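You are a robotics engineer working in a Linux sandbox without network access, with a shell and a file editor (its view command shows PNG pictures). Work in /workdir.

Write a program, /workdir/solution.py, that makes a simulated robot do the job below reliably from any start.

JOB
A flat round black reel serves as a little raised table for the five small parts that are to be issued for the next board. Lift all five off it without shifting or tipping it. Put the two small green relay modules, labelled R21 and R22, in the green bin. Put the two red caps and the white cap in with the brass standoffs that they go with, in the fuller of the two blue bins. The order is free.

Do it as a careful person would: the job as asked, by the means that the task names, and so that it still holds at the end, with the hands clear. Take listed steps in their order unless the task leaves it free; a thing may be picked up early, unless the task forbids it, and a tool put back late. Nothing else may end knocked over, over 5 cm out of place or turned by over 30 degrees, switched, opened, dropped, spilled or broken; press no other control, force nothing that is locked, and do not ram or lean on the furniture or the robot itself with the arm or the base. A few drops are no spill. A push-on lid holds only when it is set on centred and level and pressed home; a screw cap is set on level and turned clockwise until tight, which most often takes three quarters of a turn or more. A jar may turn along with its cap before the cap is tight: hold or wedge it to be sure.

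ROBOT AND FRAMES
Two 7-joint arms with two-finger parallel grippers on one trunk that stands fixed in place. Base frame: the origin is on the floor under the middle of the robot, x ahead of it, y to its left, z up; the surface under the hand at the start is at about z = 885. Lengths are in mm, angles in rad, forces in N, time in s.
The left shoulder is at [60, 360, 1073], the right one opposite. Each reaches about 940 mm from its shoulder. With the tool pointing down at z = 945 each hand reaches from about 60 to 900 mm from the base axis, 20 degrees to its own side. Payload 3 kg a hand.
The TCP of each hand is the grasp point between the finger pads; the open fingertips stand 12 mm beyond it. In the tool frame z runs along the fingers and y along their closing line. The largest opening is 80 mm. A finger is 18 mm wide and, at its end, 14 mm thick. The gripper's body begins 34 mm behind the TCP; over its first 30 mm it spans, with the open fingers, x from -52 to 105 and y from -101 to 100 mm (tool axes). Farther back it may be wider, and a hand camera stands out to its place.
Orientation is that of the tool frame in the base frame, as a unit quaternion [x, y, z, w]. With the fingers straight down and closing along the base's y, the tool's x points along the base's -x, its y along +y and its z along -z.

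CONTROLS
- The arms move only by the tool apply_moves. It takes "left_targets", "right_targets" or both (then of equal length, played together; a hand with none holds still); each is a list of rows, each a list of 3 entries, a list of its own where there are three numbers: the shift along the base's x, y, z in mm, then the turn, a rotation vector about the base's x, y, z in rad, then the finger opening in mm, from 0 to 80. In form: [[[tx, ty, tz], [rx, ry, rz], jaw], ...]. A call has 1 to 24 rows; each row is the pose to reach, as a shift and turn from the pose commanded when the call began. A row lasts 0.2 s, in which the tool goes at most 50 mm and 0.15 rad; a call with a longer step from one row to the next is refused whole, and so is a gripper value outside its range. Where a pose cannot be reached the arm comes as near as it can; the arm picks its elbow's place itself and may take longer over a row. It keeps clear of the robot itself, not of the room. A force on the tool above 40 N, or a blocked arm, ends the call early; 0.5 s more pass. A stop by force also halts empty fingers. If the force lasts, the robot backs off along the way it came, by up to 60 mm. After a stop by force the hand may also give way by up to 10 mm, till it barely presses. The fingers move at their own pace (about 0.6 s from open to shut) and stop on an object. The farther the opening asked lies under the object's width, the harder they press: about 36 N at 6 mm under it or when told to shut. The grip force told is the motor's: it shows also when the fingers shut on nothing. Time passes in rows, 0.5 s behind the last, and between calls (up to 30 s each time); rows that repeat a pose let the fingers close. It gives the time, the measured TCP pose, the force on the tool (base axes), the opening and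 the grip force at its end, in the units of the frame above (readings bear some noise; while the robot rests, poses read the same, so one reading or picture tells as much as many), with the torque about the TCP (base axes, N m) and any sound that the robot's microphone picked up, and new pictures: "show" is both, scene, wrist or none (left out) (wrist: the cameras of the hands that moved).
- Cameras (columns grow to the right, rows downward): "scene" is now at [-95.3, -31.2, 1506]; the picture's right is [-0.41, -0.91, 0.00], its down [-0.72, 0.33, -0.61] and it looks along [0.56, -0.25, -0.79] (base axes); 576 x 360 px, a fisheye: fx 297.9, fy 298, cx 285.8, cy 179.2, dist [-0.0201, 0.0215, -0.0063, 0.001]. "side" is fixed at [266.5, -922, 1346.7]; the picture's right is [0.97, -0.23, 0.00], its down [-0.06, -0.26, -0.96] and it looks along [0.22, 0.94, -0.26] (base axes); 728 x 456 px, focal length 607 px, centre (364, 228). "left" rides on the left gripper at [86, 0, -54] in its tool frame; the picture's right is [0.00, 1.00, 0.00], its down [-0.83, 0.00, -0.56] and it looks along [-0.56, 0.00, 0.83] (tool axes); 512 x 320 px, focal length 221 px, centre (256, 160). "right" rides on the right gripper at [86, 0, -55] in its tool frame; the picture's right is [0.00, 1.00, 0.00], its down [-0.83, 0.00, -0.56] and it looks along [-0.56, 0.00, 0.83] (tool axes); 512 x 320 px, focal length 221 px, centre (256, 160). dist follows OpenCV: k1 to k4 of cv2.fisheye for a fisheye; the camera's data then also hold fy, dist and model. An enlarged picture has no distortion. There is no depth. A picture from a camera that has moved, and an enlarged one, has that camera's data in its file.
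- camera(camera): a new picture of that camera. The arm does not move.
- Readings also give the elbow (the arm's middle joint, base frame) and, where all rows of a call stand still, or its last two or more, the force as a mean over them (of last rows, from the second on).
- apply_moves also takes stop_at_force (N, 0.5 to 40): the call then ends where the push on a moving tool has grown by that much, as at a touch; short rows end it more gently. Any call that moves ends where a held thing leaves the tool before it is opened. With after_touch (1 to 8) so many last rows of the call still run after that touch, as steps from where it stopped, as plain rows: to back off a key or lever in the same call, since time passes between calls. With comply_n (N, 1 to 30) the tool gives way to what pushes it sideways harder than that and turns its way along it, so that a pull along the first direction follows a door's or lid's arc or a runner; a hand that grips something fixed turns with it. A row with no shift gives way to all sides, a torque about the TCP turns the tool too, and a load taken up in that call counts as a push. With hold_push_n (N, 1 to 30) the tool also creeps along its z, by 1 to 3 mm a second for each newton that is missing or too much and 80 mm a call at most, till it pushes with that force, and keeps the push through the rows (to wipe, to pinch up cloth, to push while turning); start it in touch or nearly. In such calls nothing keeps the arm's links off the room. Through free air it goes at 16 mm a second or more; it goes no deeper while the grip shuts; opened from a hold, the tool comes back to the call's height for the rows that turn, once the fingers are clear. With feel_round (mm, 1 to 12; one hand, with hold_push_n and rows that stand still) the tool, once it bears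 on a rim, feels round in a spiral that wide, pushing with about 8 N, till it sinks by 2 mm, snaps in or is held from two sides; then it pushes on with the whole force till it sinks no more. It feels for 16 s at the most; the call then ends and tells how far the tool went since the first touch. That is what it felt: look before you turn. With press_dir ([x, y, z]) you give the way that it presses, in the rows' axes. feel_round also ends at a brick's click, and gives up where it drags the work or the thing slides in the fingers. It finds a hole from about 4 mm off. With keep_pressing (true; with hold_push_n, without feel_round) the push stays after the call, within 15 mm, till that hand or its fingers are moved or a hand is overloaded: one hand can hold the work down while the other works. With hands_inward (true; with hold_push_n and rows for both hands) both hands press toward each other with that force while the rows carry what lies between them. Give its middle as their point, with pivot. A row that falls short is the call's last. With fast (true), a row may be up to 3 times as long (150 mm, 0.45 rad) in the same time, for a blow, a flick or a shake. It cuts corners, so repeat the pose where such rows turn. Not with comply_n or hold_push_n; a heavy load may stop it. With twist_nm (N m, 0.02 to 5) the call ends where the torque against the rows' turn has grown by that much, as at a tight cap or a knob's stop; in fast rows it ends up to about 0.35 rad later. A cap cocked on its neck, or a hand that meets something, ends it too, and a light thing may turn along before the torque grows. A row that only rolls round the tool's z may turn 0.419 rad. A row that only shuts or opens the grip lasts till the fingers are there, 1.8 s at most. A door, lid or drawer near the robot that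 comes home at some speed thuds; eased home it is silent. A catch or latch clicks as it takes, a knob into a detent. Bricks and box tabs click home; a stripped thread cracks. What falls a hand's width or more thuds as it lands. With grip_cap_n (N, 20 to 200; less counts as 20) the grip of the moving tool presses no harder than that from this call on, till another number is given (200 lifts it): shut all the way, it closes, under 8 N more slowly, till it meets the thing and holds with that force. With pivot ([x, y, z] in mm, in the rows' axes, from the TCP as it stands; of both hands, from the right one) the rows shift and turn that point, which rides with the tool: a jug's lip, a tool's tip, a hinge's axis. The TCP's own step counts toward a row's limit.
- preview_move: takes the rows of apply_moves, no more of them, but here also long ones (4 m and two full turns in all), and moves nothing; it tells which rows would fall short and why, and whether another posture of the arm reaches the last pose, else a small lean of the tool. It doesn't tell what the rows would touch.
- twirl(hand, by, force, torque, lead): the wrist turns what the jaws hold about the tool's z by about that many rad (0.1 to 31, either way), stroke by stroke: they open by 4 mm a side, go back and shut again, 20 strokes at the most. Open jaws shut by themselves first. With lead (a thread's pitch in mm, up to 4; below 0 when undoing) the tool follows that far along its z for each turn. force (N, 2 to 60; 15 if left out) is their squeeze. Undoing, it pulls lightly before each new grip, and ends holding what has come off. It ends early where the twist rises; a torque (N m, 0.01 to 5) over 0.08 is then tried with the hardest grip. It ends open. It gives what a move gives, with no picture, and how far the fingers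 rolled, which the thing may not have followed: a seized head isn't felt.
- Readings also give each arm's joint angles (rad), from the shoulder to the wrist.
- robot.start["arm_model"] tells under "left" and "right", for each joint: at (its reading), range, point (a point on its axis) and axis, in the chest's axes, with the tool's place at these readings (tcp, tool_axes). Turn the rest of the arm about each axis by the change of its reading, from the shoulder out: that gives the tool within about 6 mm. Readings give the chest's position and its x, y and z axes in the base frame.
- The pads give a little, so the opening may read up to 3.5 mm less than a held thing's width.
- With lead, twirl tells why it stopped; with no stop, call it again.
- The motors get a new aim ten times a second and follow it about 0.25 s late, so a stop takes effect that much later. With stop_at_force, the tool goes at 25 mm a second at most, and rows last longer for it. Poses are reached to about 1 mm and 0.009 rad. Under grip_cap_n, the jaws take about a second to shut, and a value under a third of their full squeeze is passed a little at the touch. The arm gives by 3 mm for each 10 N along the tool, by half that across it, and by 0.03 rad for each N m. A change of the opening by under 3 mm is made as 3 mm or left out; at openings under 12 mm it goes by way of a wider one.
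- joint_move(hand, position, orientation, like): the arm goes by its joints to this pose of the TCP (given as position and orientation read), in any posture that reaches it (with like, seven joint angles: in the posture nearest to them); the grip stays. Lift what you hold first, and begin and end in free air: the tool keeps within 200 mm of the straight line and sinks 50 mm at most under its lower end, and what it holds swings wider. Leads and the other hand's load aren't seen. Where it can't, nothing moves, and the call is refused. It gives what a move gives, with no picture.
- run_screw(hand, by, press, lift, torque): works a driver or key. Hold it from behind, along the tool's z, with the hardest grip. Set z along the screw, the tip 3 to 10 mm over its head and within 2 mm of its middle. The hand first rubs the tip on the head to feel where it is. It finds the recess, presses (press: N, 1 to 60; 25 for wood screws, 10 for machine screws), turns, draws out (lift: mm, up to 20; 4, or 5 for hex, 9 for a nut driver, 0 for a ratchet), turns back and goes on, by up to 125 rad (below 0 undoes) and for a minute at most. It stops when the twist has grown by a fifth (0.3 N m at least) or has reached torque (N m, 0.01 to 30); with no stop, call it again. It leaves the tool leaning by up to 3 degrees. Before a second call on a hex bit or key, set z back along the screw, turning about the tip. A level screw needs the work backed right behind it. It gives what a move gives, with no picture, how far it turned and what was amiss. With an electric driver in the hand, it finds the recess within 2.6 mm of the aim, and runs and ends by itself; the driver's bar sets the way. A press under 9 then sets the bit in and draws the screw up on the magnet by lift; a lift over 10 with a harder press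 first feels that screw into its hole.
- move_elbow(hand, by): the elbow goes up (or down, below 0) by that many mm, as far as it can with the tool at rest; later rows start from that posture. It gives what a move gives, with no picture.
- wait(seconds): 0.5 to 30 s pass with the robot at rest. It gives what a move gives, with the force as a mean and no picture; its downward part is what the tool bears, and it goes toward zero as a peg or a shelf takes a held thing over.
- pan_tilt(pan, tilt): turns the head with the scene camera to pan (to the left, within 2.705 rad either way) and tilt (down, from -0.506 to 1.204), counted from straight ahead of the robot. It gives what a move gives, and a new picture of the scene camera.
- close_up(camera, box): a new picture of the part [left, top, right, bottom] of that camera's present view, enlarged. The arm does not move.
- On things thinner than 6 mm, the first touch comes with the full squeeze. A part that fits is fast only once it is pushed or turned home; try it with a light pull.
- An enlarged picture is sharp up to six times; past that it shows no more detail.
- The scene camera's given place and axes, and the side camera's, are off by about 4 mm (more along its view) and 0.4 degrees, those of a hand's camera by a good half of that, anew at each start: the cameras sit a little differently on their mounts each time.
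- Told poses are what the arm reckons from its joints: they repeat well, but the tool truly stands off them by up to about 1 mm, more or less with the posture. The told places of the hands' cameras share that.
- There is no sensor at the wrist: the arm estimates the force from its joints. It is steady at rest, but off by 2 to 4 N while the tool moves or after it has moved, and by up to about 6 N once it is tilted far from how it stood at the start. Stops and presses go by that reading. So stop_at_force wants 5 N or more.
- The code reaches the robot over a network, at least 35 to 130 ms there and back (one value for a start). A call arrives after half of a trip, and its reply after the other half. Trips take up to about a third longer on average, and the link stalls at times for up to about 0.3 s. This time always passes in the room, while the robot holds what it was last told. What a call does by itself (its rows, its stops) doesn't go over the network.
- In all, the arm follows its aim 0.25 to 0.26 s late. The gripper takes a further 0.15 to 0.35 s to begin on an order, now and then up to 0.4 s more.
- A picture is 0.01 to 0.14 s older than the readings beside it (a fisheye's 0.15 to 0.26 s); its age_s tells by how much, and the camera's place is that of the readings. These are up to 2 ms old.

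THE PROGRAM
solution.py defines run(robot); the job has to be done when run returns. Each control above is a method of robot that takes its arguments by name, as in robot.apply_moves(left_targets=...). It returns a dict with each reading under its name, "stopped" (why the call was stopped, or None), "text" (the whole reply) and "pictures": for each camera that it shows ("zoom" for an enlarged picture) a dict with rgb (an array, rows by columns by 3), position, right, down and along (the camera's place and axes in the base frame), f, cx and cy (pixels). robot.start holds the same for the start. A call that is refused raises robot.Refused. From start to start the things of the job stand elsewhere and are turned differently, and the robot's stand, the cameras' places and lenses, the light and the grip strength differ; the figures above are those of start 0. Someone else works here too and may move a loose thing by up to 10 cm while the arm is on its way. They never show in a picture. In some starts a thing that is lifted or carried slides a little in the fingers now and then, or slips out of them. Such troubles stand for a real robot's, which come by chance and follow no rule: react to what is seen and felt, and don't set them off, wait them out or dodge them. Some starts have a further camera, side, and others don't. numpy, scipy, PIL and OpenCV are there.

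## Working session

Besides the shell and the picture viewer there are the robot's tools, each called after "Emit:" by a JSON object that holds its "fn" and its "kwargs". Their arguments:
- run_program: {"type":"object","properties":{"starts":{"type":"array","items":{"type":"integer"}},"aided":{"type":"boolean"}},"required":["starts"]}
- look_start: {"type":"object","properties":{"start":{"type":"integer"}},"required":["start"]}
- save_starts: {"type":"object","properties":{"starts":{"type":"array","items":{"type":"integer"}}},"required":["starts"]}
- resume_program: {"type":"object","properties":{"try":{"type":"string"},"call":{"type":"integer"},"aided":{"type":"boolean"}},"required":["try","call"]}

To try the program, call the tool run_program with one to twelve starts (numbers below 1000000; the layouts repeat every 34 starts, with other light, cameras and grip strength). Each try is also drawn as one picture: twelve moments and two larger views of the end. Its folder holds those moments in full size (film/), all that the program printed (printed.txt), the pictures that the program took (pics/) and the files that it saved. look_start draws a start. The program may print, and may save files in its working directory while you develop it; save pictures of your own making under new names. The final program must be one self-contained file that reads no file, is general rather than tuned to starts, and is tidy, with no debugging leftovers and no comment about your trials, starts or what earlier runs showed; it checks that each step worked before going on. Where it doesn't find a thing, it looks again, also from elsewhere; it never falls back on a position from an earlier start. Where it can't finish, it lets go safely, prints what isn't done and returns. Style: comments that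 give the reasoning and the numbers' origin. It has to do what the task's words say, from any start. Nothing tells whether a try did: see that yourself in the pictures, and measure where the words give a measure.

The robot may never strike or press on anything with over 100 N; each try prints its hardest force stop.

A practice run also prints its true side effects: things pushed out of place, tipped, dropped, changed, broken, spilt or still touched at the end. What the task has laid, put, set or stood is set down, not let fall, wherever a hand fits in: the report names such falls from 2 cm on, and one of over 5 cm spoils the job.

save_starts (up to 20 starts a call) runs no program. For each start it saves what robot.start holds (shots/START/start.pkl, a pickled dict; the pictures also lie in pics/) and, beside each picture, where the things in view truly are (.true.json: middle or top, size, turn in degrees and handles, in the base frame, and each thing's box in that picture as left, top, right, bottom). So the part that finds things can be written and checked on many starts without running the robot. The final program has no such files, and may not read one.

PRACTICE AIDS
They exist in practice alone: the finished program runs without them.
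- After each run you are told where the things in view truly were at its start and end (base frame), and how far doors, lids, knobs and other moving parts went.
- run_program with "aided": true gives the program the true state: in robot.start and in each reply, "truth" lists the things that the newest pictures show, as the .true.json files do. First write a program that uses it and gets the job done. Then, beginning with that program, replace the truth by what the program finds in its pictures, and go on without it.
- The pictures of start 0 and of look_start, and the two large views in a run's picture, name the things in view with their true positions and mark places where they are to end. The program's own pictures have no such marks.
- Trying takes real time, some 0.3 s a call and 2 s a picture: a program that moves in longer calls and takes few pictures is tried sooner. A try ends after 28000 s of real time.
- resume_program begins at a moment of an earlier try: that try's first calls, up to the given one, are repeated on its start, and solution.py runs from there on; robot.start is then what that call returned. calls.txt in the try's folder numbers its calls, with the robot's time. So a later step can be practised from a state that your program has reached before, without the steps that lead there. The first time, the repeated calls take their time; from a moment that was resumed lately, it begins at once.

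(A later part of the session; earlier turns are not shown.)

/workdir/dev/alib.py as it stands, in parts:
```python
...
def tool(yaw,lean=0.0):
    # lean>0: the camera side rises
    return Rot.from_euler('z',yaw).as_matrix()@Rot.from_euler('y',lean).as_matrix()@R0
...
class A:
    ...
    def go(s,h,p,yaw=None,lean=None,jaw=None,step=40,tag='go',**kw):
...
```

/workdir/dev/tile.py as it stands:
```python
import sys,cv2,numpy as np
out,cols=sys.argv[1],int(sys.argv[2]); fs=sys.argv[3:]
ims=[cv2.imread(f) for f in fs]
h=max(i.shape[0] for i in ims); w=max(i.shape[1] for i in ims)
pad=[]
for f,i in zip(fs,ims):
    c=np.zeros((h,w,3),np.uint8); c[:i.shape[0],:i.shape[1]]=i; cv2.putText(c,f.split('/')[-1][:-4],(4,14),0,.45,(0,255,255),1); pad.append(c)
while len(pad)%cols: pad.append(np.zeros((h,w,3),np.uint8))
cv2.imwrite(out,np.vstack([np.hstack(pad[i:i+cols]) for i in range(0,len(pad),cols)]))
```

View /workdir/runs/006_start6/film.png

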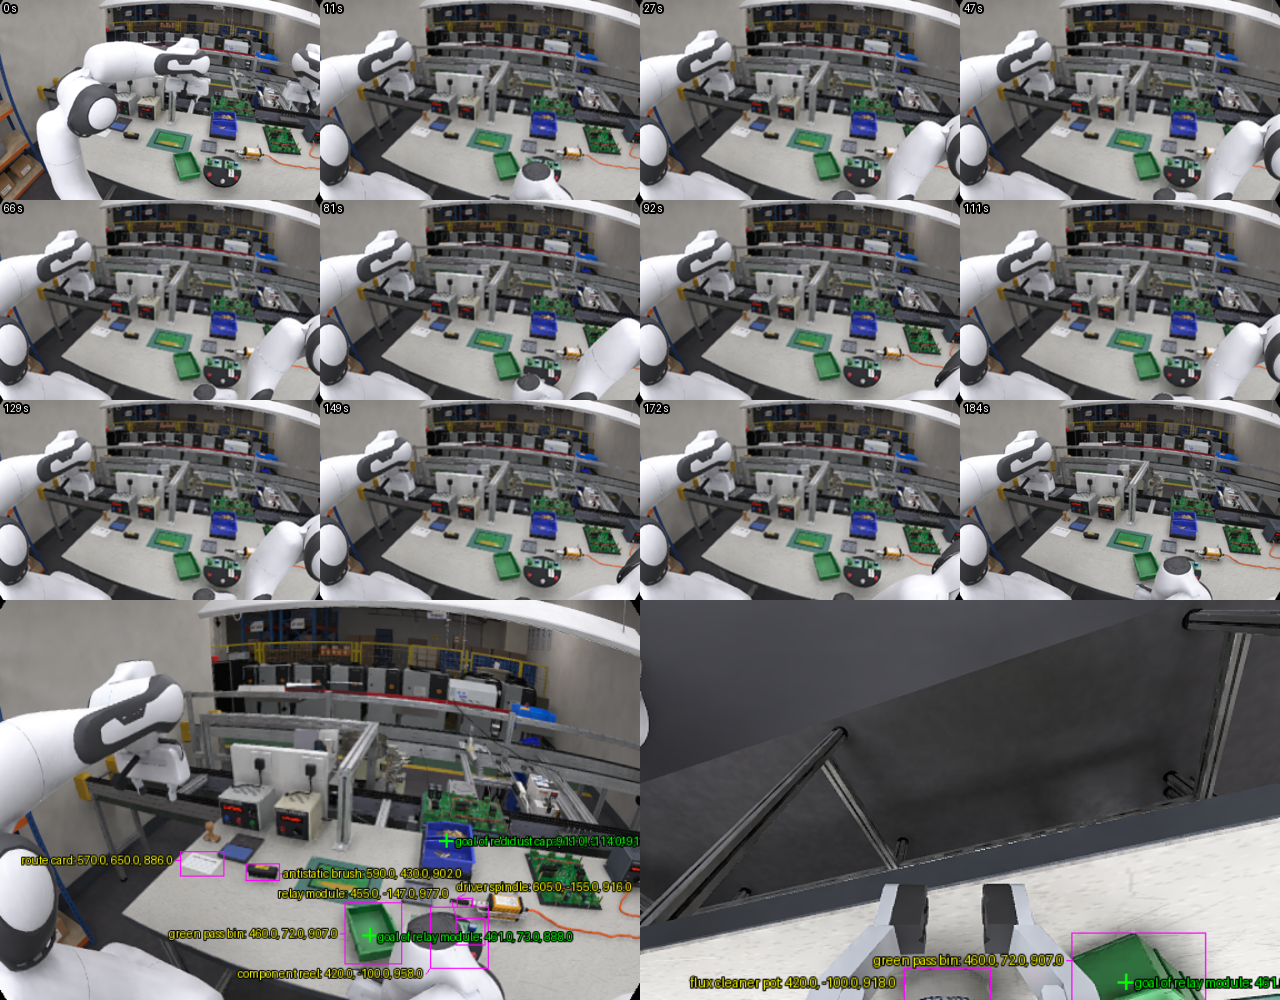

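```bash
cd /workdir; cat dev/alib.py - > solution.py <<'E'
def proj(pic,P):
    d=np.array(P,float)-pic['position']
    x,y,z=d@pic['right'],d@pic['down'],d@pic['along']
    return pic['cx']+pic['f']*x/z,pic['cy']+pic['f']*y/z
def shot(robot,name,P,half):
    r=robot.camera(camera='right'); pickle.dump(r,open(name+'.pkl','wb'))
    p=r['pictures']['right']; u,v=proj(p,P); w=half*p['f']/((P-p['position'])@p['along'])
    r=robot.close_up(camera='right',box=[float(x) for x in (u-w,v-w/1.6,u+w,v+w/1.6)]); pickle.dump(r,open(name+'z.pkl','wb')); return r
def run(robot):
    a=A(robot); H='right'
    a.go('left',[380,560,1250]); a.go(H,[400,-300,1200])
    g=[t for t in robot.start['truth'] if t['name']=='green pass bin' and 'top' in t][0]
    reel=np.array([t for t in robot.start['truth'] if t['name']=='component reel'][0]['centre'])
    G=np.array(g['top'])+[0,0,30]
    yaw=(np.radians(g['yaw'])+np.pi/2+0.5)%np.pi-0.5
    R=tool(yaw,0.59); a.go(H,G+[0,0,200]-R@[86,0,-56],yaw,0.59); robot.wait(seconds=0.5)
    shot(robot,'g',G,100); shot(robot,'g1',G+tool(yaw)@[0,60,0],70); shot(robot,'g2',G-tool(yaw)@[0,60,0],70)
    R=tool(yaw,0.1); a.go(H,G-200*R@[-.56,0,.83]-R@[86,0,-56],yaw,0.1); robot.wait(seconds=0.5)
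    shot(robot,'gb',G,110)
    a.go(H,[500,-100,1100],np.pi,0.3)
    B=reel+[491,-14,-30]
    R=tool(np.pi+0.3,0.59)
    a.go(H,B+[-10,0,170]-R@[86,0,-56],np.pi+0.3,0.59); robot.wait(seconds=0.5)
    r=shot(robot,'b',B,100)
    print([(t['centre'],t['foot_top_z']) for t in r['truth'] if 'brass' in t['name']])
    a.go(H,B+[-70,0,240]-R@[86,0,-56],np.pi+0.3,0.59); robot.wait(seconds=0.5)
    r=shot(robot,'c',B+[-60,0,0],200)
    robot.camera(camera='side')
    print(' '*3000)
E
```

```text
(no output)
```

Emit:
{"fn": "run_program", "kwargs": {"starts": [22], "aided": true}}

```text
start 22: the program ran to its end; ended at 27 s after 25 calls; force stops 0; side effects: none; picture: runs/007_start22/film.png
truly, at the start (base frame, mm): relay module middle [455.0, -3.0, 977.0], turned -90.0 degrees; green pass bin top [468.0, 211.0, 888.0], turned 114.0 degrees; relay module middle [455.0, -97.0, 977.0], turned -90.0 degrees; red dust cap middle [375.0, 10.0, 974.0], turned -90.0 degrees; main standoff bin top [911.0, -64.0, 916.0], turned -90.0 degrees; white dust cap middle [350.0, -50.0, 974.0], turned -90.0 degrees; red dust cap middle [375.0, -110.0, 974.0], turned -90.0 degrees; component reel middle [420.0, -50.0, 958.0], turned -90.0 degrees; amber standoff driver middle [623.0, -220.0, 913.0], turned 180.0 degrees; driver spindle middle [605.0, -106.0, 916.0], slid to -0.0 (shut 0.0, open 8.0); hexagon socket middle [605.0, -81.0, 916.0], turned to 0.0 degrees (shut 0.0, open 360.0); green pass bin middle [468.0, 212.0, 907.0], turned 114.0 degrees; freshly soldered board middle [640.0, 250.0, 890.0], turned -90.0 degrees; brass standoff middle [765.0, -86.0, 923.0], turned -152.0 degrees; left edge near spare board standoff middle [776.0, -392.0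, 914.0], turned to 1440.0 degrees (shut 0.0, open 1440.0); brass standoff middle [769.0, -68.0, 925.0], turned 65.0 degrees
truly, at the end (base frame, mm): relay module middle [455.0, -3.0, 977.0], turned -90.0 degrees; green pass bin top [468.0, 211.0, 888.0], turned 114.0 degrees; relay module middle [455.0, -97.0, 977.0], turned -90.0 degrees; red dust cap middle [375.0, 10.0, 974.0], turned -90.0 degrees; main standoff bin top [911.0, -64.0, 916.0], turned -90.0 degrees; white dust cap middle [350.0, -50.0, 974.0], turned -90.0 degrees; red dust cap middle [375.0, -110.0, 974.0], turned -90.0 degrees; component reel middle [420.0, -50.0, 958.0], turned -90.0 degrees; spare standoff bin middle [791.0, -62.0, 935.0], turned -90.0 degrees; brass standoff middle [798.0, -55.0, 926.0], turned -78.0 degrees; brass standoff middle [769.0, -68.0, 925.0], turned 65.0 degrees; brass standoff middle [785.0, -38.0, 924.0], turned 138.0 degrees; brass standoff middle [765.0, -86.0, 923.0], turned -152.0 degrees; brass standoff middle [810.0, -69.0, 919.0], turned 12.0 degrees; brass standoff middle [796.0, -94.0, 919.0], turned -30.0 degrees; brass standoff middle [790.0, -54.0, 919.0], turned 164.0 degrees
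truly, parts that move: driver spindle slides from 0 (shut) to 8 (open) mm: -0 at the start, -0 to -0 on the way, -0 at the end; hexagon socket turns from 0 (shut) to 360 (open) degrees: 0 at the start, 0 to 0 on the way, 0 at the end; left edge near spare board standoff turns from 0 (shut) to 1440 (open) degrees: 1440 at the start, 1440 to 1440 on the way, 1440 at the end; front left spare board standoff turns from 0 (shut) to 1440 (open) degrees: 0 at the start, 0 to 0 on the way, 0 at the end
```

```bash
cd /workdir; D=$(ls -d runs/*_start22 | tail -1); echo $D; grep -v '^ *$' $D/printed.txt | cut -c1-100 | tail; ls $D/pics/*.png | tr '\n' ' '; python3 dev/tile.py dev/t.png 3 $(ls $D/pics/*zoom.png)
```

```text
runs/007_start22
   2.8 go p=[652.7, -247.2, 1218.8] w=80.0 g=0.0 F=[-0.6, -0.7, -0.1]  [('component', (420.0, -50.0,
   5.5 go p=[401.1, -299.5, 1200.5] w=80.0 g=0.0 F=[0.0, -0.6, -0.3]  [] {}
   9.3 go p=[491.9, 166.7, 1042.9] w=80.0 g=0.0 F=[0.4, 0.0, -1.2]  [('green pas', (468.0, 212.0, 90
   SHORT 65.0 [0.695, 1.07, 0.393, 0.469, -0.068, 2.086, 0.578]
  12.2 go p=[455.1, 204.6, 1030.9] w=80.0 g=0.0 F=[0.0, -0.7, 0.6]  [] {}
  19.2 go p=[494.9, -75.1, 1094.3] w=80.0 g=0.1 F=[0.6, 0.0, 1.1]  [] {}
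  20.2 go p=[500.1, -98.9, 1099.2] w=80.0 g=0.0 F=[0.0, 0.4, 0.4]  [] {}
  23.5 go p=[862.9, -76.1, 1004.4] w=80.0 g=0.0 F=[1.6, -0.5, 0.1]  [] {}
[([879.0, -79.0, 934.0], [922.0, 946.0]), ([873.0, -75.0, 931.0], [918.0, 945.0]), ([887.0, -61.0, 9
  25.8 go p=[801.9, -76.1, 1072.7] w=80.0 g=0.0 F=[0.5, 0.3, -0.6]  [('spare sta', (791.0, -62.0, 93
runs/007_start22/pics/000_left.png runs/007_start22/pics/000_right.png runs/007_start22/pics/000_scene.png runs/007_start22/pics/000_side.png runs/007_start22/pics/006_right.png runs/007_start22/pics/007_zoom.png runs/007_start22/pics/008_right.png runs/007_start22/pics/010_zoom.png runs/007_start22/pics/011_right.png runs/007_start22/pics/012_zoom.png runs/007_start22/pics/015_right.png runs/007_start22/pics/016_zoom.png runs/007_start22/pics/023_right.png runs/007_start22/pics/024_zoom.png runs/007_start22/pics/027_right.png runs/007_start22/pics/028_zoom.png runs/007_start22/pics/029_side.png 
```

View /workdir/dev/t.png

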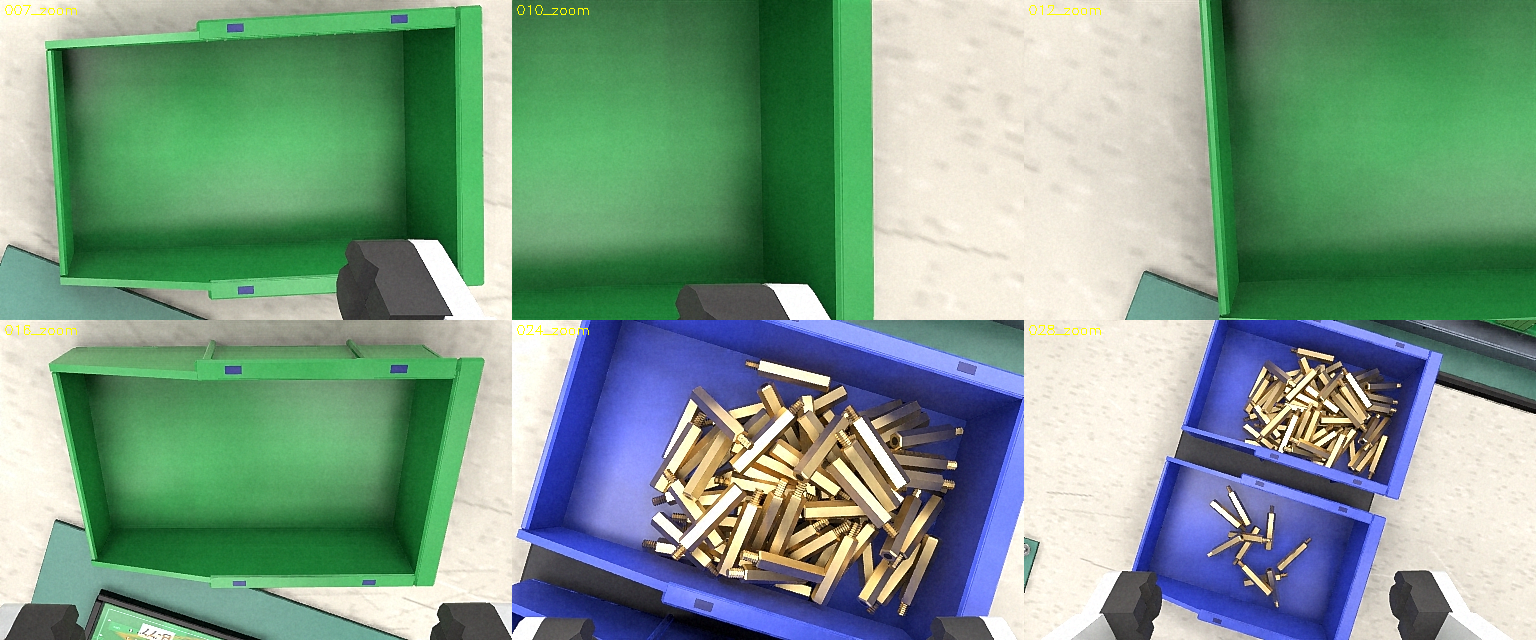

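```bash
cd /workdir; cat > dev/aided2.py <<'E'
import numpy as np, pickle
from scipy.spatial.transform import Rotation as Rot
R0=np.diag([-1.,1,-1])
def tool(yaw,lean=0.0): return Rot.from_euler('z',yaw).as_matrix()@Rot.from_euler('y',lean).as_matrix()@R0
JOB=('relay module','red dust cap','white dust cap','green pass bin','main standoff bin','component reel','spare standoff bin')
SH={'left':np.array([60,360.]),'right':np.array([60,-360.])}
class A:
    def __init__(s,r):
        s.r=r; s.last=r.start; s.yaw={'left':0,'right':0}; s.lean={'left':0,'right':0}; s.jaw={'left':80,'right':80}; s.prev={}
        s.truth=r.start['truth']; s.h='right'; s.log=open('log.txt','w')
    def note(s,r,tag):
        s.truth=r.get('truth',s.truth)
        if 'right_position' in r: s.last=r
        cur={(t['name'],tuple(t.get('centre',t.get('top'))),t.get('yaw'),t.get('tilt')) for t in s.truth if t['name'] in JOB}
        new=cur-set(s.prev); s.prev=cur
        L=s.last; h=s.h
        print(f"{L['clock']:6.1f} {h[0]} {tag} p={L[h+'_position']} w={L[h+'_grip_width']} g={L[h+'_grasp_force']} F={L[h+'_force']} {r['stopped'] or ''}",[ (n[:9],c,y,t) for n,c,y,t in sorted(new)], {k:v for k,v in r.items() if not k.startswith(('left','right','chest','head','clock','truth','text','stopped','pictures'))},file=s.log,flush=True)
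    def say(s,*a): print('  ##',*a,file=s.log,flush=True)
    def go(s,h,p,yaw=None,lean=None,jaw=None,step=40,tag='go',**kw):
        s.h=h
        y0,l0=s.yaw[h],s.lean[h]
        yaw=y0 if yaw is None else yaw; lean=l0 if lean is None else lean
        if jaw is not None: s.jaw[h]=jaw
        p0=np.array(s.last[h+'_position']); p=np.array(p,float)
        n=max(1,int(np.ceil(max(np.linalg.norm(p-p0)/step,(abs(yaw-y0)+abs(lean-l0))/0.125))))
        i=0
        while i<n:
            m=min(n-i,22); pa=np.array(s.last[h+'_position']); Ra=Rot.from_quat(s.last[h+'_orientation']).as_matrix()
            rows=[]
            for k in range(i+1,i+m+1):
                t=k/n
                rows.append([list(map(float,p0+(p-p0)*t-pa)),list(map(float,Rot.from_matrix(tool(y0+(yaw-y0)*t,l0+(lean-l0)*t)@Ra.T).as_rotvec())),s.jaw[h]])
            r=s.r.apply_moves(**{h+'_targets':rows},**kw); s.note(r,tag)
            if r['stopped']:
                import re
                t=(i+int(re.search(r'row (\d+)',r['stopped']).group(1)))/n; s.yaw[h],s.lean[h]=y0+(yaw-y0)*t,l0+(lean-l0)*t
                s.say('STOP',tag,r['stopped'][:150])
                return r
            i+=m
        s.yaw[h],s.lean[h]=yaw,lean
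        e=np.linalg.norm(np.array(s.last[h+'_position'])-p)
        if e>3: s.say('SHORT',round(e,1),s.last[h+'_joint angles'])
        return r
    def grip(s,h,jaw,**kw):
        s.jaw[h]=jaw
        r=s.r.apply_moves(**{h+'_targets':[[[0,0,0],[0,0,0],jaw]]*2},**kw); s.note(r,'grip'); return r
    def all(s,name,key='centre'): return [t for t in s.truth if name in t['name'] and key in t]
    def find(s,name,near,key='centre'): return min(s.all(name,key),key=lambda t:np.linalg.norm(np.array(t[key])-near))
    def inhand(s,h,name):
        p=np.array(s.last[h+'_position']); R=Rot.from_quat(s.last[h+'_orientation']).as_matrix(); t=s.find(name,p)
        s.say('INHAND',name,(R.T@(t['centre']-p)).round(0),round(t['yaw']-np.degrees(s.yaw[h]))%360,t['tilt'],s.last[h+'_grip_width'])
def rot(a): return np.array([[np.cos(a),-np.sin(a)],[np.sin(a),np.cos(a)]])
def gap(p,yaw,reel):
    d=rot(yaw).T@(reel-p); x,y=-d[0],d[1]
    box=lambda x0,x1,w:np.hypot(max(x0-x,x-x1,0),max(abs(y)-w,0))
    return min(box(-33,33,101),box(-52,0,68),box(33,105,25))-89
def wind(h,p,yaw):
    d=p-SH[h]; az=np.arctan2(d[1],d[0]); lo=az-1.8 if h=='right' else az-3.3
    y=(yaw-lo)%(2*np.pi)+lo
    return y if y<lo+5.1 and 300<np.linalg.norm(d)<785 else None
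PARK={'left':[380,560,1250],'right':[380,-560,1250]}
def run(robot):
    a=A(robot); H='right'
    a.go('left',PARK['left']); a.go(H,[400,-400,1200])
    a.note(robot.pan_tilt(pan=0.0,tilt=0.8),'pan')
    reel=np.array(a.all('component reel')[0]['centre'])
    far=reel+[491,-14,-42]
    def descend(h,t,g,z):
        for dz in (60,45,30,15,0):
            a.go(h,[g[0],g[1],z+dz],step=20,tag='down')
            t2=a.find(t['name'],np.array(t['centre']))
            if np.linalg.norm(np.array(t2['centre'])-t['centre'])>3:
                a.say('MOVED',t['name'],np.array(t['centre'])-reel,np.array(t2['centre'])-reel,t['yaw'],t2['yaw'],'dz',dz,'clock',a.last['clock']); a.go(h,[g[0],g[1],1060]); return False
        return True
    k=0
    for it in range(7):
        todo=[t for t in a.all('dust cap') if np.abs(np.array(t['centre'])-far)[:2].max()>75]
        if not todo: break
        t=todo[0]; c=np.array(t['centre'])
        mods=[np.array(m['centre'][:2]) for m in a.all('relay')]
        a.go(H,[c[0],c[1],1070],np.pi,0,jaw=34,tag='over')
        if not descend(H,t,c,c[2]+6): continue
        a.grip(H,0)
        if a.go(H,[c[0],c[1],1040],step=20,tag='lift')['stopped']: continue
        a.inhand(H,t['name'])
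        spot=far+[-24,(-45,-15,15,40,-30)[k],0]
        d=spot[:2]-[60,-360]; az=np.arctan2(d[1],d[0]); dist=np.linalg.norm(d)
        lean=next((l for l in np.arange(0,0.9,0.02) if 708+88*np.cos(l)+207*np.sin(l)>dist),0.9)
        z=max(916+17,957+3-(44*np.cos(lean)-52*np.sin(lean)),957+3-(34*np.cos(lean)-32*np.sin(lean)))
        if a.go(H,[(c[0]+spot[0])/2,(c[1]+spot[1])/2,1040],np.pi+az/2,lean/2,tag='carry')['stopped']: a.inhand(H,t['name']); continue
        a.inhand(H,t['name'])
        if a.go(H,[spot[0],spot[1],1000],np.pi+az,lean,tag='carry')['stopped']: a.inhand(H,t['name']); continue
        a.inhand(H,t['name'])
        a.go(H,[spot[0],spot[1],972],step=20,tag='lower')
        a.go(H,[spot[0],spot[1],z],step=3,stop_at_force=5,tag='lower')
        p=np.array(a.last['right_position']); c1=a.find(t['name'],p)['centre']
        a.grip(H,24); k+=1
        a.go(H,[spot[0]-15,spot[1],1030],step=30,tag='up')
        a.say('PLACED lean',round(lean,2),'limit',round(z),'tcp',p,'cap',c1,'->',a.find(t['name'],p)['centre'],a.find(t['name'],p)['tilt'])
    k=0; cur=H
    for it in range(5):
        b=a.all('green pass bin','top')[0]; bc=np.array(b['top'][:2]); by=np.radians(b['yaw'])
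        todo=[t for t in a.all('relay') if np.linalg.norm(np.array(t['centre'][:2])-bc)>60]
        if not todo: break
        t=todo[0]; c=np.array(t['centre']); psi=np.radians(t['yaw'])
        if t['tilt']>10: a.say('TILTED',t); break
        g=c[:2]+rot(psi)@[14,3]
        ax=np.array([np.cos(by),np.sin(by)]); ax*=np.sign(ax@(bc-reel[:2]))
        slot=bc+ax*(41,-16)[min(k,1)]
        opts=[]
        for h in SH:
          for q in range(4):
            y1=wind(h,g,psi+q*np.pi/2)
            for m in (by+np.pi/2,by-np.pi/2):
                p2=slot+rot(m)@[14,3]; y2=wind(h,p2,m+q*np.pi/2)
                if y1 is None or y2 is None: continue
                opts.append((min(gap(p2,y2,reel[:2]),20)+(q%2==0)*3-abs(y2-y1)+2*(h==cur),h,q,y1,y2,p2,m))
        sc,h,q,y1,y2,p2,m=max(opts,key=lambda o:o[0]); a.say('plan',h,q,round(y1,2),round(y2,2),round(gap(p2,y2,reel[:2])))
        if h!=cur: a.go(cur,[450,-200 if cur=='right' else 200,1120],lean=0); a.go(cur,PARK[cur],0,0); cur=h
        a.go(h,[g[0],g[1],1070],y1,0,jaw=28,tag='over')
        if not descend(h,t,g,c[2]-12+1.6+3+12): continue
        a.grip(h,0)
        if a.go(h,[g[0],g[1],1030],step=20,tag='lift')['stopped']: a.inhand(h,t['name']); continue
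        a.inhand(h,t['name'])
        if a.go(h,[p2[0],p2[1],1030],y2,tag='carry')['stopped']: a.inhand(h,t['name']); continue
        a.inhand(h,t['name'])
        for z in (990,960,945):
            a.go(h,[p2[0],p2[1],z],step=20,tag='lower')
            b2=a.all('green pass bin','top')[0]
            if np.linalg.norm(np.array(b2['top'])-b['top'])>3:
                a.say('BIN MOVED',z,b,b2); p2=p2+np.array(b2['top'][:2])-b['top'][:2]; b=b2
        a.inhand(h,t['name'])
        a.go(h,[p2[0],p2[1],905.5],step=5,stop_at_force=6,tag='lower')
        a.grip(h,28); k+=1
        a.go(h,[p2[0],p2[1],1060],step=30,tag='up')
    a.say('END',[(t['name'][:9],t.get('centre'),t['yaw'],t.get('tilt')) for t in a.truth if t['name'] in JOB and 'centre' in t])
E
cp dev/aided2.py solution.py
```

```text
(no output)
```

Emit:
{"fn": "run_program", "kwargs": {"starts": [22,0,14,1,2,3], "aided": true}}

```text
start 22: the program ran to its end; ended at 103 s after 70 calls; force stops 0; side effects: none; picture: runs/008_start22/film.png
truly, at the start (base frame, mm): relay module middle [455.0, -3.0, 977.0], turned -90.0 degrees; green pass bin top [468.0, 211.0, 888.0], turned 114.0 degrees; relay module middle [455.0, -97.0, 977.0], turned -90.0 degrees; red dust cap middle [375.0, 10.0, 974.0], turned -90.0 degrees; main standoff bin top [911.0, -64.0, 916.0], turned -90.0 degrees; white dust cap middle [350.0, -50.0, 974.0], turned -90.0 degrees; red dust cap middle [375.0, -110.0, 974.0], turned -90.0 degrees; component reel middle [420.0, -50.0, 958.0], turned -90.0 degrees; amber standoff driver middle [623.0, -220.0, 913.0], turned 180.0 degrees; driver spindle middle [605.0, -106.0, 916.0], slid to -0.0 (shut 0.0, open 8.0); hexagon socket middle [605.0, -81.0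, 916.0], turned to 0.0 degrees (shut 0.0, open 360.0); green pass bin middle [468.0, 212.0, 907.0], turned 114.0 degrees; freshly soldered board middle [640.0, 250.0, 890.0], turned -90.0 degrees; brass standoff middle [765.0, -86.0, 923.0], turned -152.0 degrees; left edge near spare board standoff middle [776.0, -392.0, 914.0], turned to 1440.0 degrees (shut 0.0, open 1440.0); brass standoff middle [769.0, -68.0, 925.0], turned 65.0 degrees
truly, at the end (base frame, mm): relay module middle [451.0, 250.0, 900.0], turned -156.0 degrees; green pass bin top [468.0, 211.0, 888.0], turned 114.0 degrees; relay module middle [495.0, 100.0, 905.0], turned -160.0 degrees; red dust cap middle [884.0, -115.0, 935.0], turned -132.0 degrees; main standoff bin top [910.0, -69.0, 916.0], turned -88.0 degrees; white dust cap middle [887.0, -85.0, 941.0], turned -73.0 degrees; red dust cap middle [904.0, -32.0, 932.0], turned -30.0 degrees; component reel middle [420.0, -50.0, 958.0], turned -90.0 degrees; green pass bin middle [467.0, 213.0, 907.0], turned 114.0 degrees; freshly soldered board middle [640.0, 250.0, 890.0], turned -90.0 degrees; steel screw middle [587.0, 16.0, 891.0], turned -53.0 degrees; steel screw middle [608.0, 16.0, 891.0], turned -29.0 degrees; steel screw middle [586.0, -20.0, 891.0], turned -41.0 degrees; steel screw middle [630.0, 15.0, 891.0], turned -5.0 degrees; grey screw dish middle [610.0, -5.0, 892.0], turned -90.0 degrees; steel screw middle [607.0, -20.0, 891.0], turned -17.0 degrees
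truly, parts that move: driver spindle slides from 0 (shut) to 8 (open) mm: -0 at the start, -0 to -0 on the way, -0 at the end; hexagon socket turns from 0 (shut) to 360 (open) degrees: 0 at the start, 0 to 0 on the way, 0 at the end; left edge near spare board standoff turns from 0 (shut) to 1440 (open) degrees: 1440 at the start, 1440 to 1440 on the way, 1440 at the end; front left spare board standoff turns from 0 (shut) to 1440 (open) degrees: 0 at the start, 0 to 0 on the way, 0 at the end; second row left spare board standoff turns from 0 (shut) to 1440 (open) degrees: 1440 at the start, 1440 to 1440 on the way, 1440 at the end; second row middle spare board standoff turns from 0 (shut) to 1440 (open) degrees: 1440 at the start, 1440 to 1440 on the way, 1440 at the end

start 0: the program ran to its end; ended at 130 s after 83 calls; force stops 0; side effects: none; picture: runs/008_start0/film.png
truly, at the start (base frame, mm): relay module middle [405.0, -53.0, 977.0], turned -90.0 degrees; green pass bin top [326.0, 60.0, 888.0], turned -95.0 degrees; relay module middle [405.0, -147.0, 977.0], turned -90.0 degrees; red dust cap middle [325.0, -40.0, 974.0], turned -90.0 degrees; white dust cap middle [300.0, -100.0, 974.0], turned -90.0 degrees; red dust cap middle [325.0, -160.0, 974.0], turned -90.0 degrees; component reel middle [370.0, -100.0, 958.0], turned -90.0 degrees; freshly soldered board middle [590.0, 200.0, 890.0], turned -90.0 degrees; amber standoff driver middle [573.0, -270.0, 913.0], turned -180.0 degrees; steel screw middle [589.0, -9.0, 891.0], turned -53.0 degrees; driver spindle middle [555.0, -155.0, 916.0], slid to -0.0 (shut 0.0, open 8.0); steel screw middle [610.0, -9.0, 891.0], turned -29.0 degrees; green pass bin middle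 [326.0, 59.0, 907.0], turned -95.0 degrees; hexagon socket middle [555.0, -131.0, 916.0], turned to 0.0 degrees (shut 0.0, open 360.0); grey screw dish middle [612.0, -30.0, 892.0], turned -90.0 degrees; steel screw middle [588.0, -45.0, 891.0], turned -41.0 degrees
truly, at the end (base frame, mm): relay module middle [340.0, 100.0, 900.0], turned -5.0 degrees; green pass bin top [341.0, 59.0, 888.0], turned -96.0 degrees; relay module middle [334.0, 44.0, 900.0], turned -7.0 degrees; red dust cap middle [833.0, -166.0, 935.0], turned -55.0 degrees; white dust cap middle [837.0, -139.0, 939.0], turned -66.0 degrees; red dust cap middle [836.0, -97.0, 946.0], turned -71.0 degrees; component reel middle [370.0, -100.0, 958.0], turned -90.0 degrees; green pass bin middle [341.0, 57.0, 907.0], turned -96.0 degrees; flux cleaner pot middle [370.0, -100.0, 918.0], turned -90.0 degrees; steel screw middle [589.0, -9.0, 891.0], turned -53.0 degrees; steel screw middle [588.0, -45.0, 891.0], turned -41.0 degrees; hexagon socket middle [555.0, -131.0, 916.0], turned to 0.0 degrees (shut 0.0, open 360.0); steel screw middle [610.0, -9.0, 891.0], turned -29.0 degrees; driver spindle middle [555.0, -155.0, 916.0], slid to -0.0 (shut 0.0, open 8.0); grey screw dish middle [612.0, -30.0, 892.0], turned -90.0 degrees; steel screw middle [609.0, -45.0, 891.0], turned -17.0 degrees
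truly, parts that move: driver spindle slides from 0 (shut) to 8 (open) mm: -0 at the start, -0 to -0 on the way, -0 at the end; hexagon socket turns from 0 (shut) to 360 (open) degrees: 0 at the start, 0 to 0 on the way, 0 at the end; front left spare board standoff turns from 0 (shut) to 1440 (open) degrees: 0 at the start, 0 to 0 on the way, 0 at the end; second row left spare board standoff turns from 0 (shut) to 1440 (open) degrees: 1440 at the start, 1440 to 1440 on the way, 1440 at the end; left edge near spare board standoff turns from 0 (shut) to 1440 (open) degrees: 1440 at the start, 1440 to 1440 on the way, 1440 at the end; second row middle spare board standoff turns from 0 (shut) to 1440 (open) degrees: 1440 at the start, 1440 to 1440 on the way, 1440 at the end; front right spare board standoff turns from 0 (shut) to 1440 (open) degrees: 0 at the start, 0 to 0 on the way, 0 at the end

start 14: the program ran to its end; ended at 131 s after 86 calls; force stops 0; side effects: reel was pushed out of place; picture: runs/008_start14/film.png
truly, at the start (base frame, mm): relay module middle [405.0, -3.0, 977.0], turned -90.0 degrees; green pass bin top [382.0, 88.0, 888.0], turned 178.0 degrees; relay module middle [405.0, -97.0, 977.0], turned -90.0 degrees; red dust cap middle [325.0, 10.0, 974.0], turned -90.0 degrees; main standoff bin top [861.0, -64.0, 916.0], turned -90.0 degrees; white dust cap middle [300.0, -50.0, 974.0], turned -90.0 degrees; red dust cap middle [325.0, -110.0, 974.0], turned -90.0 degrees; component reel middle [370.0, -50.0, 958.0], turned -90.0 degrees; amber standoff driver middle [573.0, -220.0, 913.0], turned 180.0 degrees; front left spare board standoff middle [634.0, -453.0, 917.0], turned to 0.0 degrees (shut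 0.0, open 1440.0); left edge near spare board standoff middle [726.0, -392.0, 914.0], turned to 1440.0 degrees (shut 0.0, open 1440.0); second row left spare board standoff middle [684.0, -448.0, 914.0], turned to 1440.0 degrees (shut 0.0, open 1440.0); left edge far spare board standoff middle [767.0, -392.0, 914.0], turned to 1440.0 degrees (shut 0.0, open 1440.0); third row left spare board standoff middle [734.0, -450.0, 914.0], turned to 1440.0 degrees (shut 0.0, open 1440.0); driver spindle middle [555.0, -106.0, 916.0], slid to -0.0 (shut 0.0, open 8.0); second row middle spare board standoff middle [661.0, -536.0, 914.0], turned to 1440.0 degrees (shut 0.0, open 1440.0)
truly, at the end (base frame, mm): relay module middle [422.0, 86.0, 900.0], turned -92.0 degrees; green pass bin top [382.0, 89.0, 888.0], turned 179.0 degrees; relay module middle [365.0, 91.0, 900.0], turned -90.0 degrees; red dust cap middle [833.0, -113.0, 934.0], turned -58.0 degrees; main standoff bin top [861.0, -67.0, 916.0], turned -89.0 degrees; white dust cap middle [838.0, -87.0, 940.0], turned -64.0 degrees; red dust cap middle [850.0, -39.0, 938.0], turned -31.0 degrees; component reel middle [453.0, -111.0, 891.0], turned -69.0 degrees; green pass bin middle [381.0, 89.0, 907.0], turned 179.0 degrees; flux cleaner pot middle [340.0, -39.0, 918.0], turned -93.0 degrees; hexagon socket middle [556.0, -81.0, 916.0], turned to 0.0 degrees (shut 0.0, open 360.0); driver spindle middle [556.0, -106.0, 916.0], slid to -0.0 (shut 0.0, open 8.0); steel screw middle [614.0, 41.0, 891.0], turned -53.0 degrees; steel screw middle [613.0, 5.0, 891.0], turned -41.0 degrees; steel screw middle [635.0, 41.0, 891.0], turned -29.0 degrees; grey screw dish middle [637.0, 20.0, 892.0], turned -90.0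 degrees
truly, parts that move: front left spare board standoff turns from 0 (shut) to 1440 (open) degrees: 0 at the start, 0 to 0 on the way, 0 at the end; left edge near spare board standoff turns from 0 (shut) to 1440 (open) degrees: 1440 at the start, 1440 to 1440 on the way, 1440 at the end; second row left spare board standoff turns from 0 (shut) to 1440 (open) degrees: 1440 at the start, 1440 to 1440 on the way, 1440 at the end; left edge far spare board standoff turns from 0 (shut) to 1440 (open) degrees: 1440 at the start, 1440 to 1440 on the way, 1440 at the end; third row left spare board standoff turns from 0 (shut) to 1440 (open) degrees: 1440 at the start, 1440 to 1440 on the way, 1440 at the end; driver spindle slides from 0 (shut) to 8 (open) mm: -0 at the start, -0 to -0 on the way, -0 at the end; second row middle spare board standoff turns from 0 (shut) to 1440 (open) degrees: 1440 at the start, 1440 to 1440 on the way, 1440 at the end; front right spare board standoff turns from 0 (shut) to 1440 (open) degrees: 0 at the start, 0 to 0 on the way, 0 at the end

start 1: the program ran to its end; ended at 120 s after 76 calls; force stops 0; side effects: none; picture: runs/008_start1/film.png
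truly, at the start (base frame, mm): relay module middle [405.0, -103.0, 977.0], turned -90.0 degrees; green pass bin top [425.0, 55.0, 888.0], turned 71.0 degrees; relay module middle [405.0, -197.0, 977.0], turned -90.0 degrees; red dust cap middle [325.0, -90.0, 974.0], turned -90.0 degrees; white dust cap middle [300.0, -150.0, 974.0], turned -90.0 degrees; red dust cap middle [325.0, -210.0, 974.0], turned -90.0 degrees; component reel middle [370.0, -150.0, 958.0], turned -90.0 degrees; amber standoff driver middle [573.0, -320.0, 913.0], turned 180.0 degrees; green pass bin middle [425.0, 56.0, 907.0], turned 71.0 degrees; front left spare board standoff middle [634.0, -553.0, 917.0], turned to 0.0 degrees (shut 0.0, open 1440.0); driver spindle middle [555.0, -206.0, 916.0], slid to -0.0 (shut 0.0, open 8.0); freshly soldered board middle [590.0, 150.0, 890.0], turned -90.0 degrees; hexagon socket middle [555.0, -181.0, 916.0], turned to 0.0 degrees (shut 0.0, open 360.0); left edge near spare board standoff middle [726.0, -492.0, 914.0], turned to 1440.0 degrees (shut 0.0, open 1440.0); flux cleaner pot middle [370.0, -150.0, 918.0], turned -90.0 degrees; steel screw middle [613.0, -95.0, 891.0], turned -41.0 degrees
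truly, at the end (base frame, mm): relay module middle [439.0, 98.0, 900.0], turned -19.0 degrees; green pass bin top [428.0, 63.0, 888.0], turned 72.0 degrees; relay module middle [423.0, 47.0, 900.0], turned -18.0 degrees; red dust cap middle [832.0, -214.0, 934.0], turned -76.0 degrees; white dust cap middle [837.0, -186.0, 939.0], turned -96.0 degrees; red dust cap middle [840.0, -149.0, 944.0], turned -73.0 degrees; component reel middle [370.0, -150.0, 958.0], turned -90.0 degrees; green pass bin middle [429.0, 65.0, 907.0], turned 72.0 degrees; freshly soldered board middle [590.0, 150.0, 890.0], turned -90.0 degrees; flux cleaner pot middle [370.0, -150.0, 918.0], turned -90.0 degrees; steel screw middle [613.0, -95.0, 891.0], turned -41.0 degrees; grey screw dish middle [637.0, -80.0, 892.0], turned -90.0 degrees; hexagon socket middle [555.0, -181.0, 916.0], turned to 0.0 degrees (shut 0.0, open 360.0); steel screw middle [634.0, -95.0, 891.0], turned -17.0 degrees; steel screw middle [656.0, -96.0, 891.0], turned 7.0 degrees; driver spindle middle [555.0, -206.0, 916.0], slid to -0.0 (shut 0.0, open 8.0)
truly, parts that move: front left spare board standoff turns from 0 (shut) to 1440 (open) degrees: 0 at the start, 0 to 0 on the way, 0 at the end; driver spindle slides from 0 (shut) to 8 (open) mm: -0 at the start, -0 to -0 on the way, -0 at the end; hexagon socket turns from 0 (shut) to 360 (open) degrees: 0 at the start, 0 to 0 on the way, 0 at the end; left edge near spare board standoff turns from 0 (shut) to 1440 (open) degrees: 1440 at the start, 1440 to 1440 on the way, 1440 at the end; third row left spare board standoff turns from 0 (shut) to 1440 (open) degrees: 1440 at the start, 1440 to 1440 on the way, 1440 at the end

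start 2: the program ran to its end; ended at 117 s after 76 calls; force stops 0; side effects: none; picture: runs/008_start2/film.png
truly, at the start (base frame, mm): relay module middle [405.0, -53.0, 977.0], turned -90.0 degrees; green pass bin top [304.0, 224.0, 888.0], turned -108.0 degrees; relay module middle [405.0, -147.0, 977.0], turned -90.0 degrees; red dust cap middle [325.0, -40.0, 974.0], turned -90.0 degrees; main standoff bin top [861.0, -114.0, 916.0], turned -90.0 degrees; white dust cap middle [300.0, -100.0, 974.0], turned -90.0 degrees; red dust cap middle [325.0, -160.0, 974.0], turned -90.0 degrees; component reel middle [370.0, -100.0, 958.0], turned -90.0 degrees; amber standoff driver middle [573.0, -270.0, 913.0], turned -180.0 degrees; driver spindle middle [555.0, -155.0, 916.0], slid to -0.0 (shut 0.0, open 8.0); hexagon socket middle [555.0, -131.0, 916.0], turned to 0.0 degrees (shut 0.0, open 360.0); freshly soldered board middle [590.0, 200.0, 890.0], turned -90.0 degrees; brass standoff middle [719.0, -118.0, 925.0], turned 65.0 degrees; brass standoff middle [746.0, -144.0, 919.0], turned -30.0 degrees; spare standoff bin middle [741.0, -112.0, 935.0], turned -90.0 degrees; brass standoff middle [748.0, -105.0, 926.0], turned -78.0 degrees
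truly, at the end (base frame, mm): relay module middle [317.0, 262.0, 900.0], turned -18.0 degrees; green pass bin top [304.0, 224.0, 888.0], turned -108.0 degrees; relay module middle [298.0, 208.0, 900.0], turned -18.0 degrees; red dust cap middle [833.0, -164.0, 934.0], turned -74.0 degrees; main standoff bin top [860.0, -118.0, 916.0], turned -89.0 degrees; white dust cap middle [836.0, -137.0, 940.0], turned -76.0 degrees; red dust cap middle [853.0, -91.0, 938.0], turned -25.0 degrees; component reel middle [370.0, -100.0, 958.0], turned -90.0 degrees; green pass bin middle [304.0, 223.0, 907.0], turned -108.0 degrees; steel screw middle [458.0, -9.0, 891.0], turned -53.0 degrees; steel screw middle [479.0, -9.0, 891.0], turned -29.0 degrees; freshly soldered board middle [590.0, 200.0, 890.0], turned -90.0 degrees; steel screw middle [501.0, -9.0, 891.0], turned -5.0 degrees; grey screw dish middle [481.0, -30.0, 892.0], turned -90.0 degrees; steel screw middle [457.0, -45.0, 891.0], turned -41.0 degrees; flux cleaner pot middle [370.0, -100.0, 918.0], turned -90.0 degrees
truly, parts that move: driver spindle slides from 0 (shut) to 8 (open) mm: -0 at the start, -0 to -0 on the way, -0 at the end; hexagon socket turns from 0 (shut) to 360 (open) degrees: 0 at the start, 0 to 0 on the way, 0 at the end; front left spare board standoff turns from 0 (shut) to 1440 (open) degrees: 0 at the start, 0 to 0 on the way, 0 at the end; second row left spare board standoff turns from 0 (shut) to 1440 (open) degrees: 1440 at the start, 1440 to 1440 on the way, 1440 at the end

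start 3: the program ran to its end; ended at 109 s after 76 calls; force stops 0; side effects: none; picture: runs/008_start3/film.png
truly, at the start (base frame, mm): relay module middle [355.0, -3.0, 977.0], turned -90.0 degrees; green pass bin top [247.0, 164.0, 888.0], turned -28.0 degrees; relay module middle [355.0, -97.0, 977.0], turned -90.0 degrees; red dust cap middle [275.0, 10.0, 974.0], turned -90.0 degrees; main standoff bin top [811.0, -64.0, 916.0], turned -90.0 degrees; white dust cap middle [250.0, -50.0, 974.0], turned -90.0 degrees; red dust cap middle [275.0, -110.0, 974.0], turned -90.0 degrees; component reel middle [320.0, -50.0, 958.0], turned -90.0 degrees; freshly soldered board middle [540.0, 250.0, 890.0], turned -90.0 degrees; amber standoff driver middle [523.0, -220.0, 913.0], turned -180.0 degrees; bowl controller plug middle [836.0, 440.0, 1100.0], turned -90.0 degrees; front left spare board standoff middle [584.0, -453.0, 917.0], turned to 0.0 degrees (shut 0.0, open 1440.0); left edge near spare board standoff middle [676.0, -392.0, 914.0], turned to 1440.0 degrees (shut 0.0, open 1440.0); second row left spare board standoff middle [634.0, -448.0, 914.0], turned to 1440.0 degrees (shut 0.0, open 1440.0); feed rate dial middle [691.0, 442.0, 928.0], turned to -45.0 degrees (shut -45.0, open 45.0); left edge far spare board standoff middle [717.0, -392.0, 914.0], turned to 1440.0 degrees (shut 0.0, open 1440.0)
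truly, at the end (base frame, mm): relay module middle [210.0, 184.0, 900.0], turned -118.0 degrees; green pass bin top [247.0, 164.0, 888.0], turned -28.0 degrees; relay module middle [259.0, 158.0, 900.0], turned -118.0 degrees; red dust cap middle [781.0, -114.0, 933.0], turned -56.0 degrees; main standoff bin top [810.0, -69.0, 916.0], turned -88.0 degrees; white dust cap middle [781.0, -94.0, 936.0], turned -35.0 degrees; red dust cap middle [790.0, -50.0, 944.0], turned -71.0 degrees; component reel middle [320.0, -50.0, 958.0], turned -90.0 degrees; green pass bin middle [248.0, 163.0, 907.0], turned -28.0 degrees; flux cleaner pot middle [320.0, -50.0, 918.0], turned -90.0 degrees; steel screw middle [422.0, 41.0, 891.0], turned -53.0 degrees; steel screw middle [443.0, 41.0, 891.0], turned -29.0 degrees; grey screw dish middle [445.0, 20.0, 892.0], turned -90.0 degrees; steel screw middle [442.0, 5.0, 891.0], turned -17.0 degrees; steel screw middle [465.0, 41.0, 891.0], turned -5.0 degrees; steel screw middle [464.0, 4.0, 891.0], turned 7.0 degrees
truly, parts that move: front left spare board standoff turns from 0 (shut) to 1440 (open) degrees: 0 at the start, 0 to 0 on the way, 0 at the end; left edge near spare board standoff turns from 0 (shut) to 1440 (open) degrees: 1440 at the start, 1440 to 1440 on the way, 1440 at the end; second row left spare board standoff turns from 0 (shut) to 1440 (open) degrees: 1440 at the start, 1440 to 1440 on the way, 1440 at the end; feed rate dial turns from -45 (shut) to 45 (open) degrees: -45 at the start, -45 to -45 on the way, -45 at the end; left edge far spare board standoff turns from 0 (shut) to 1440 (open) degrees: 1440 at the start, 1440 to 1440 on the way, 1440 at the end; third row left spare board standoff turns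 from 0 (shut) to 1440 (open) degrees: 1440 at the start, 1440 to 1440 on the way, 1440 at the end; driver spindle slides from 0 (shut) to 8 (open) mm: -0 at the start, -0 to -0 on the way, -0 at the end; second row middle spare board standoff turns from 0 (shut) to 1440 (open) degrees: 1440 at the start, 1440 to 1440 on the way, 1440 at the end
```

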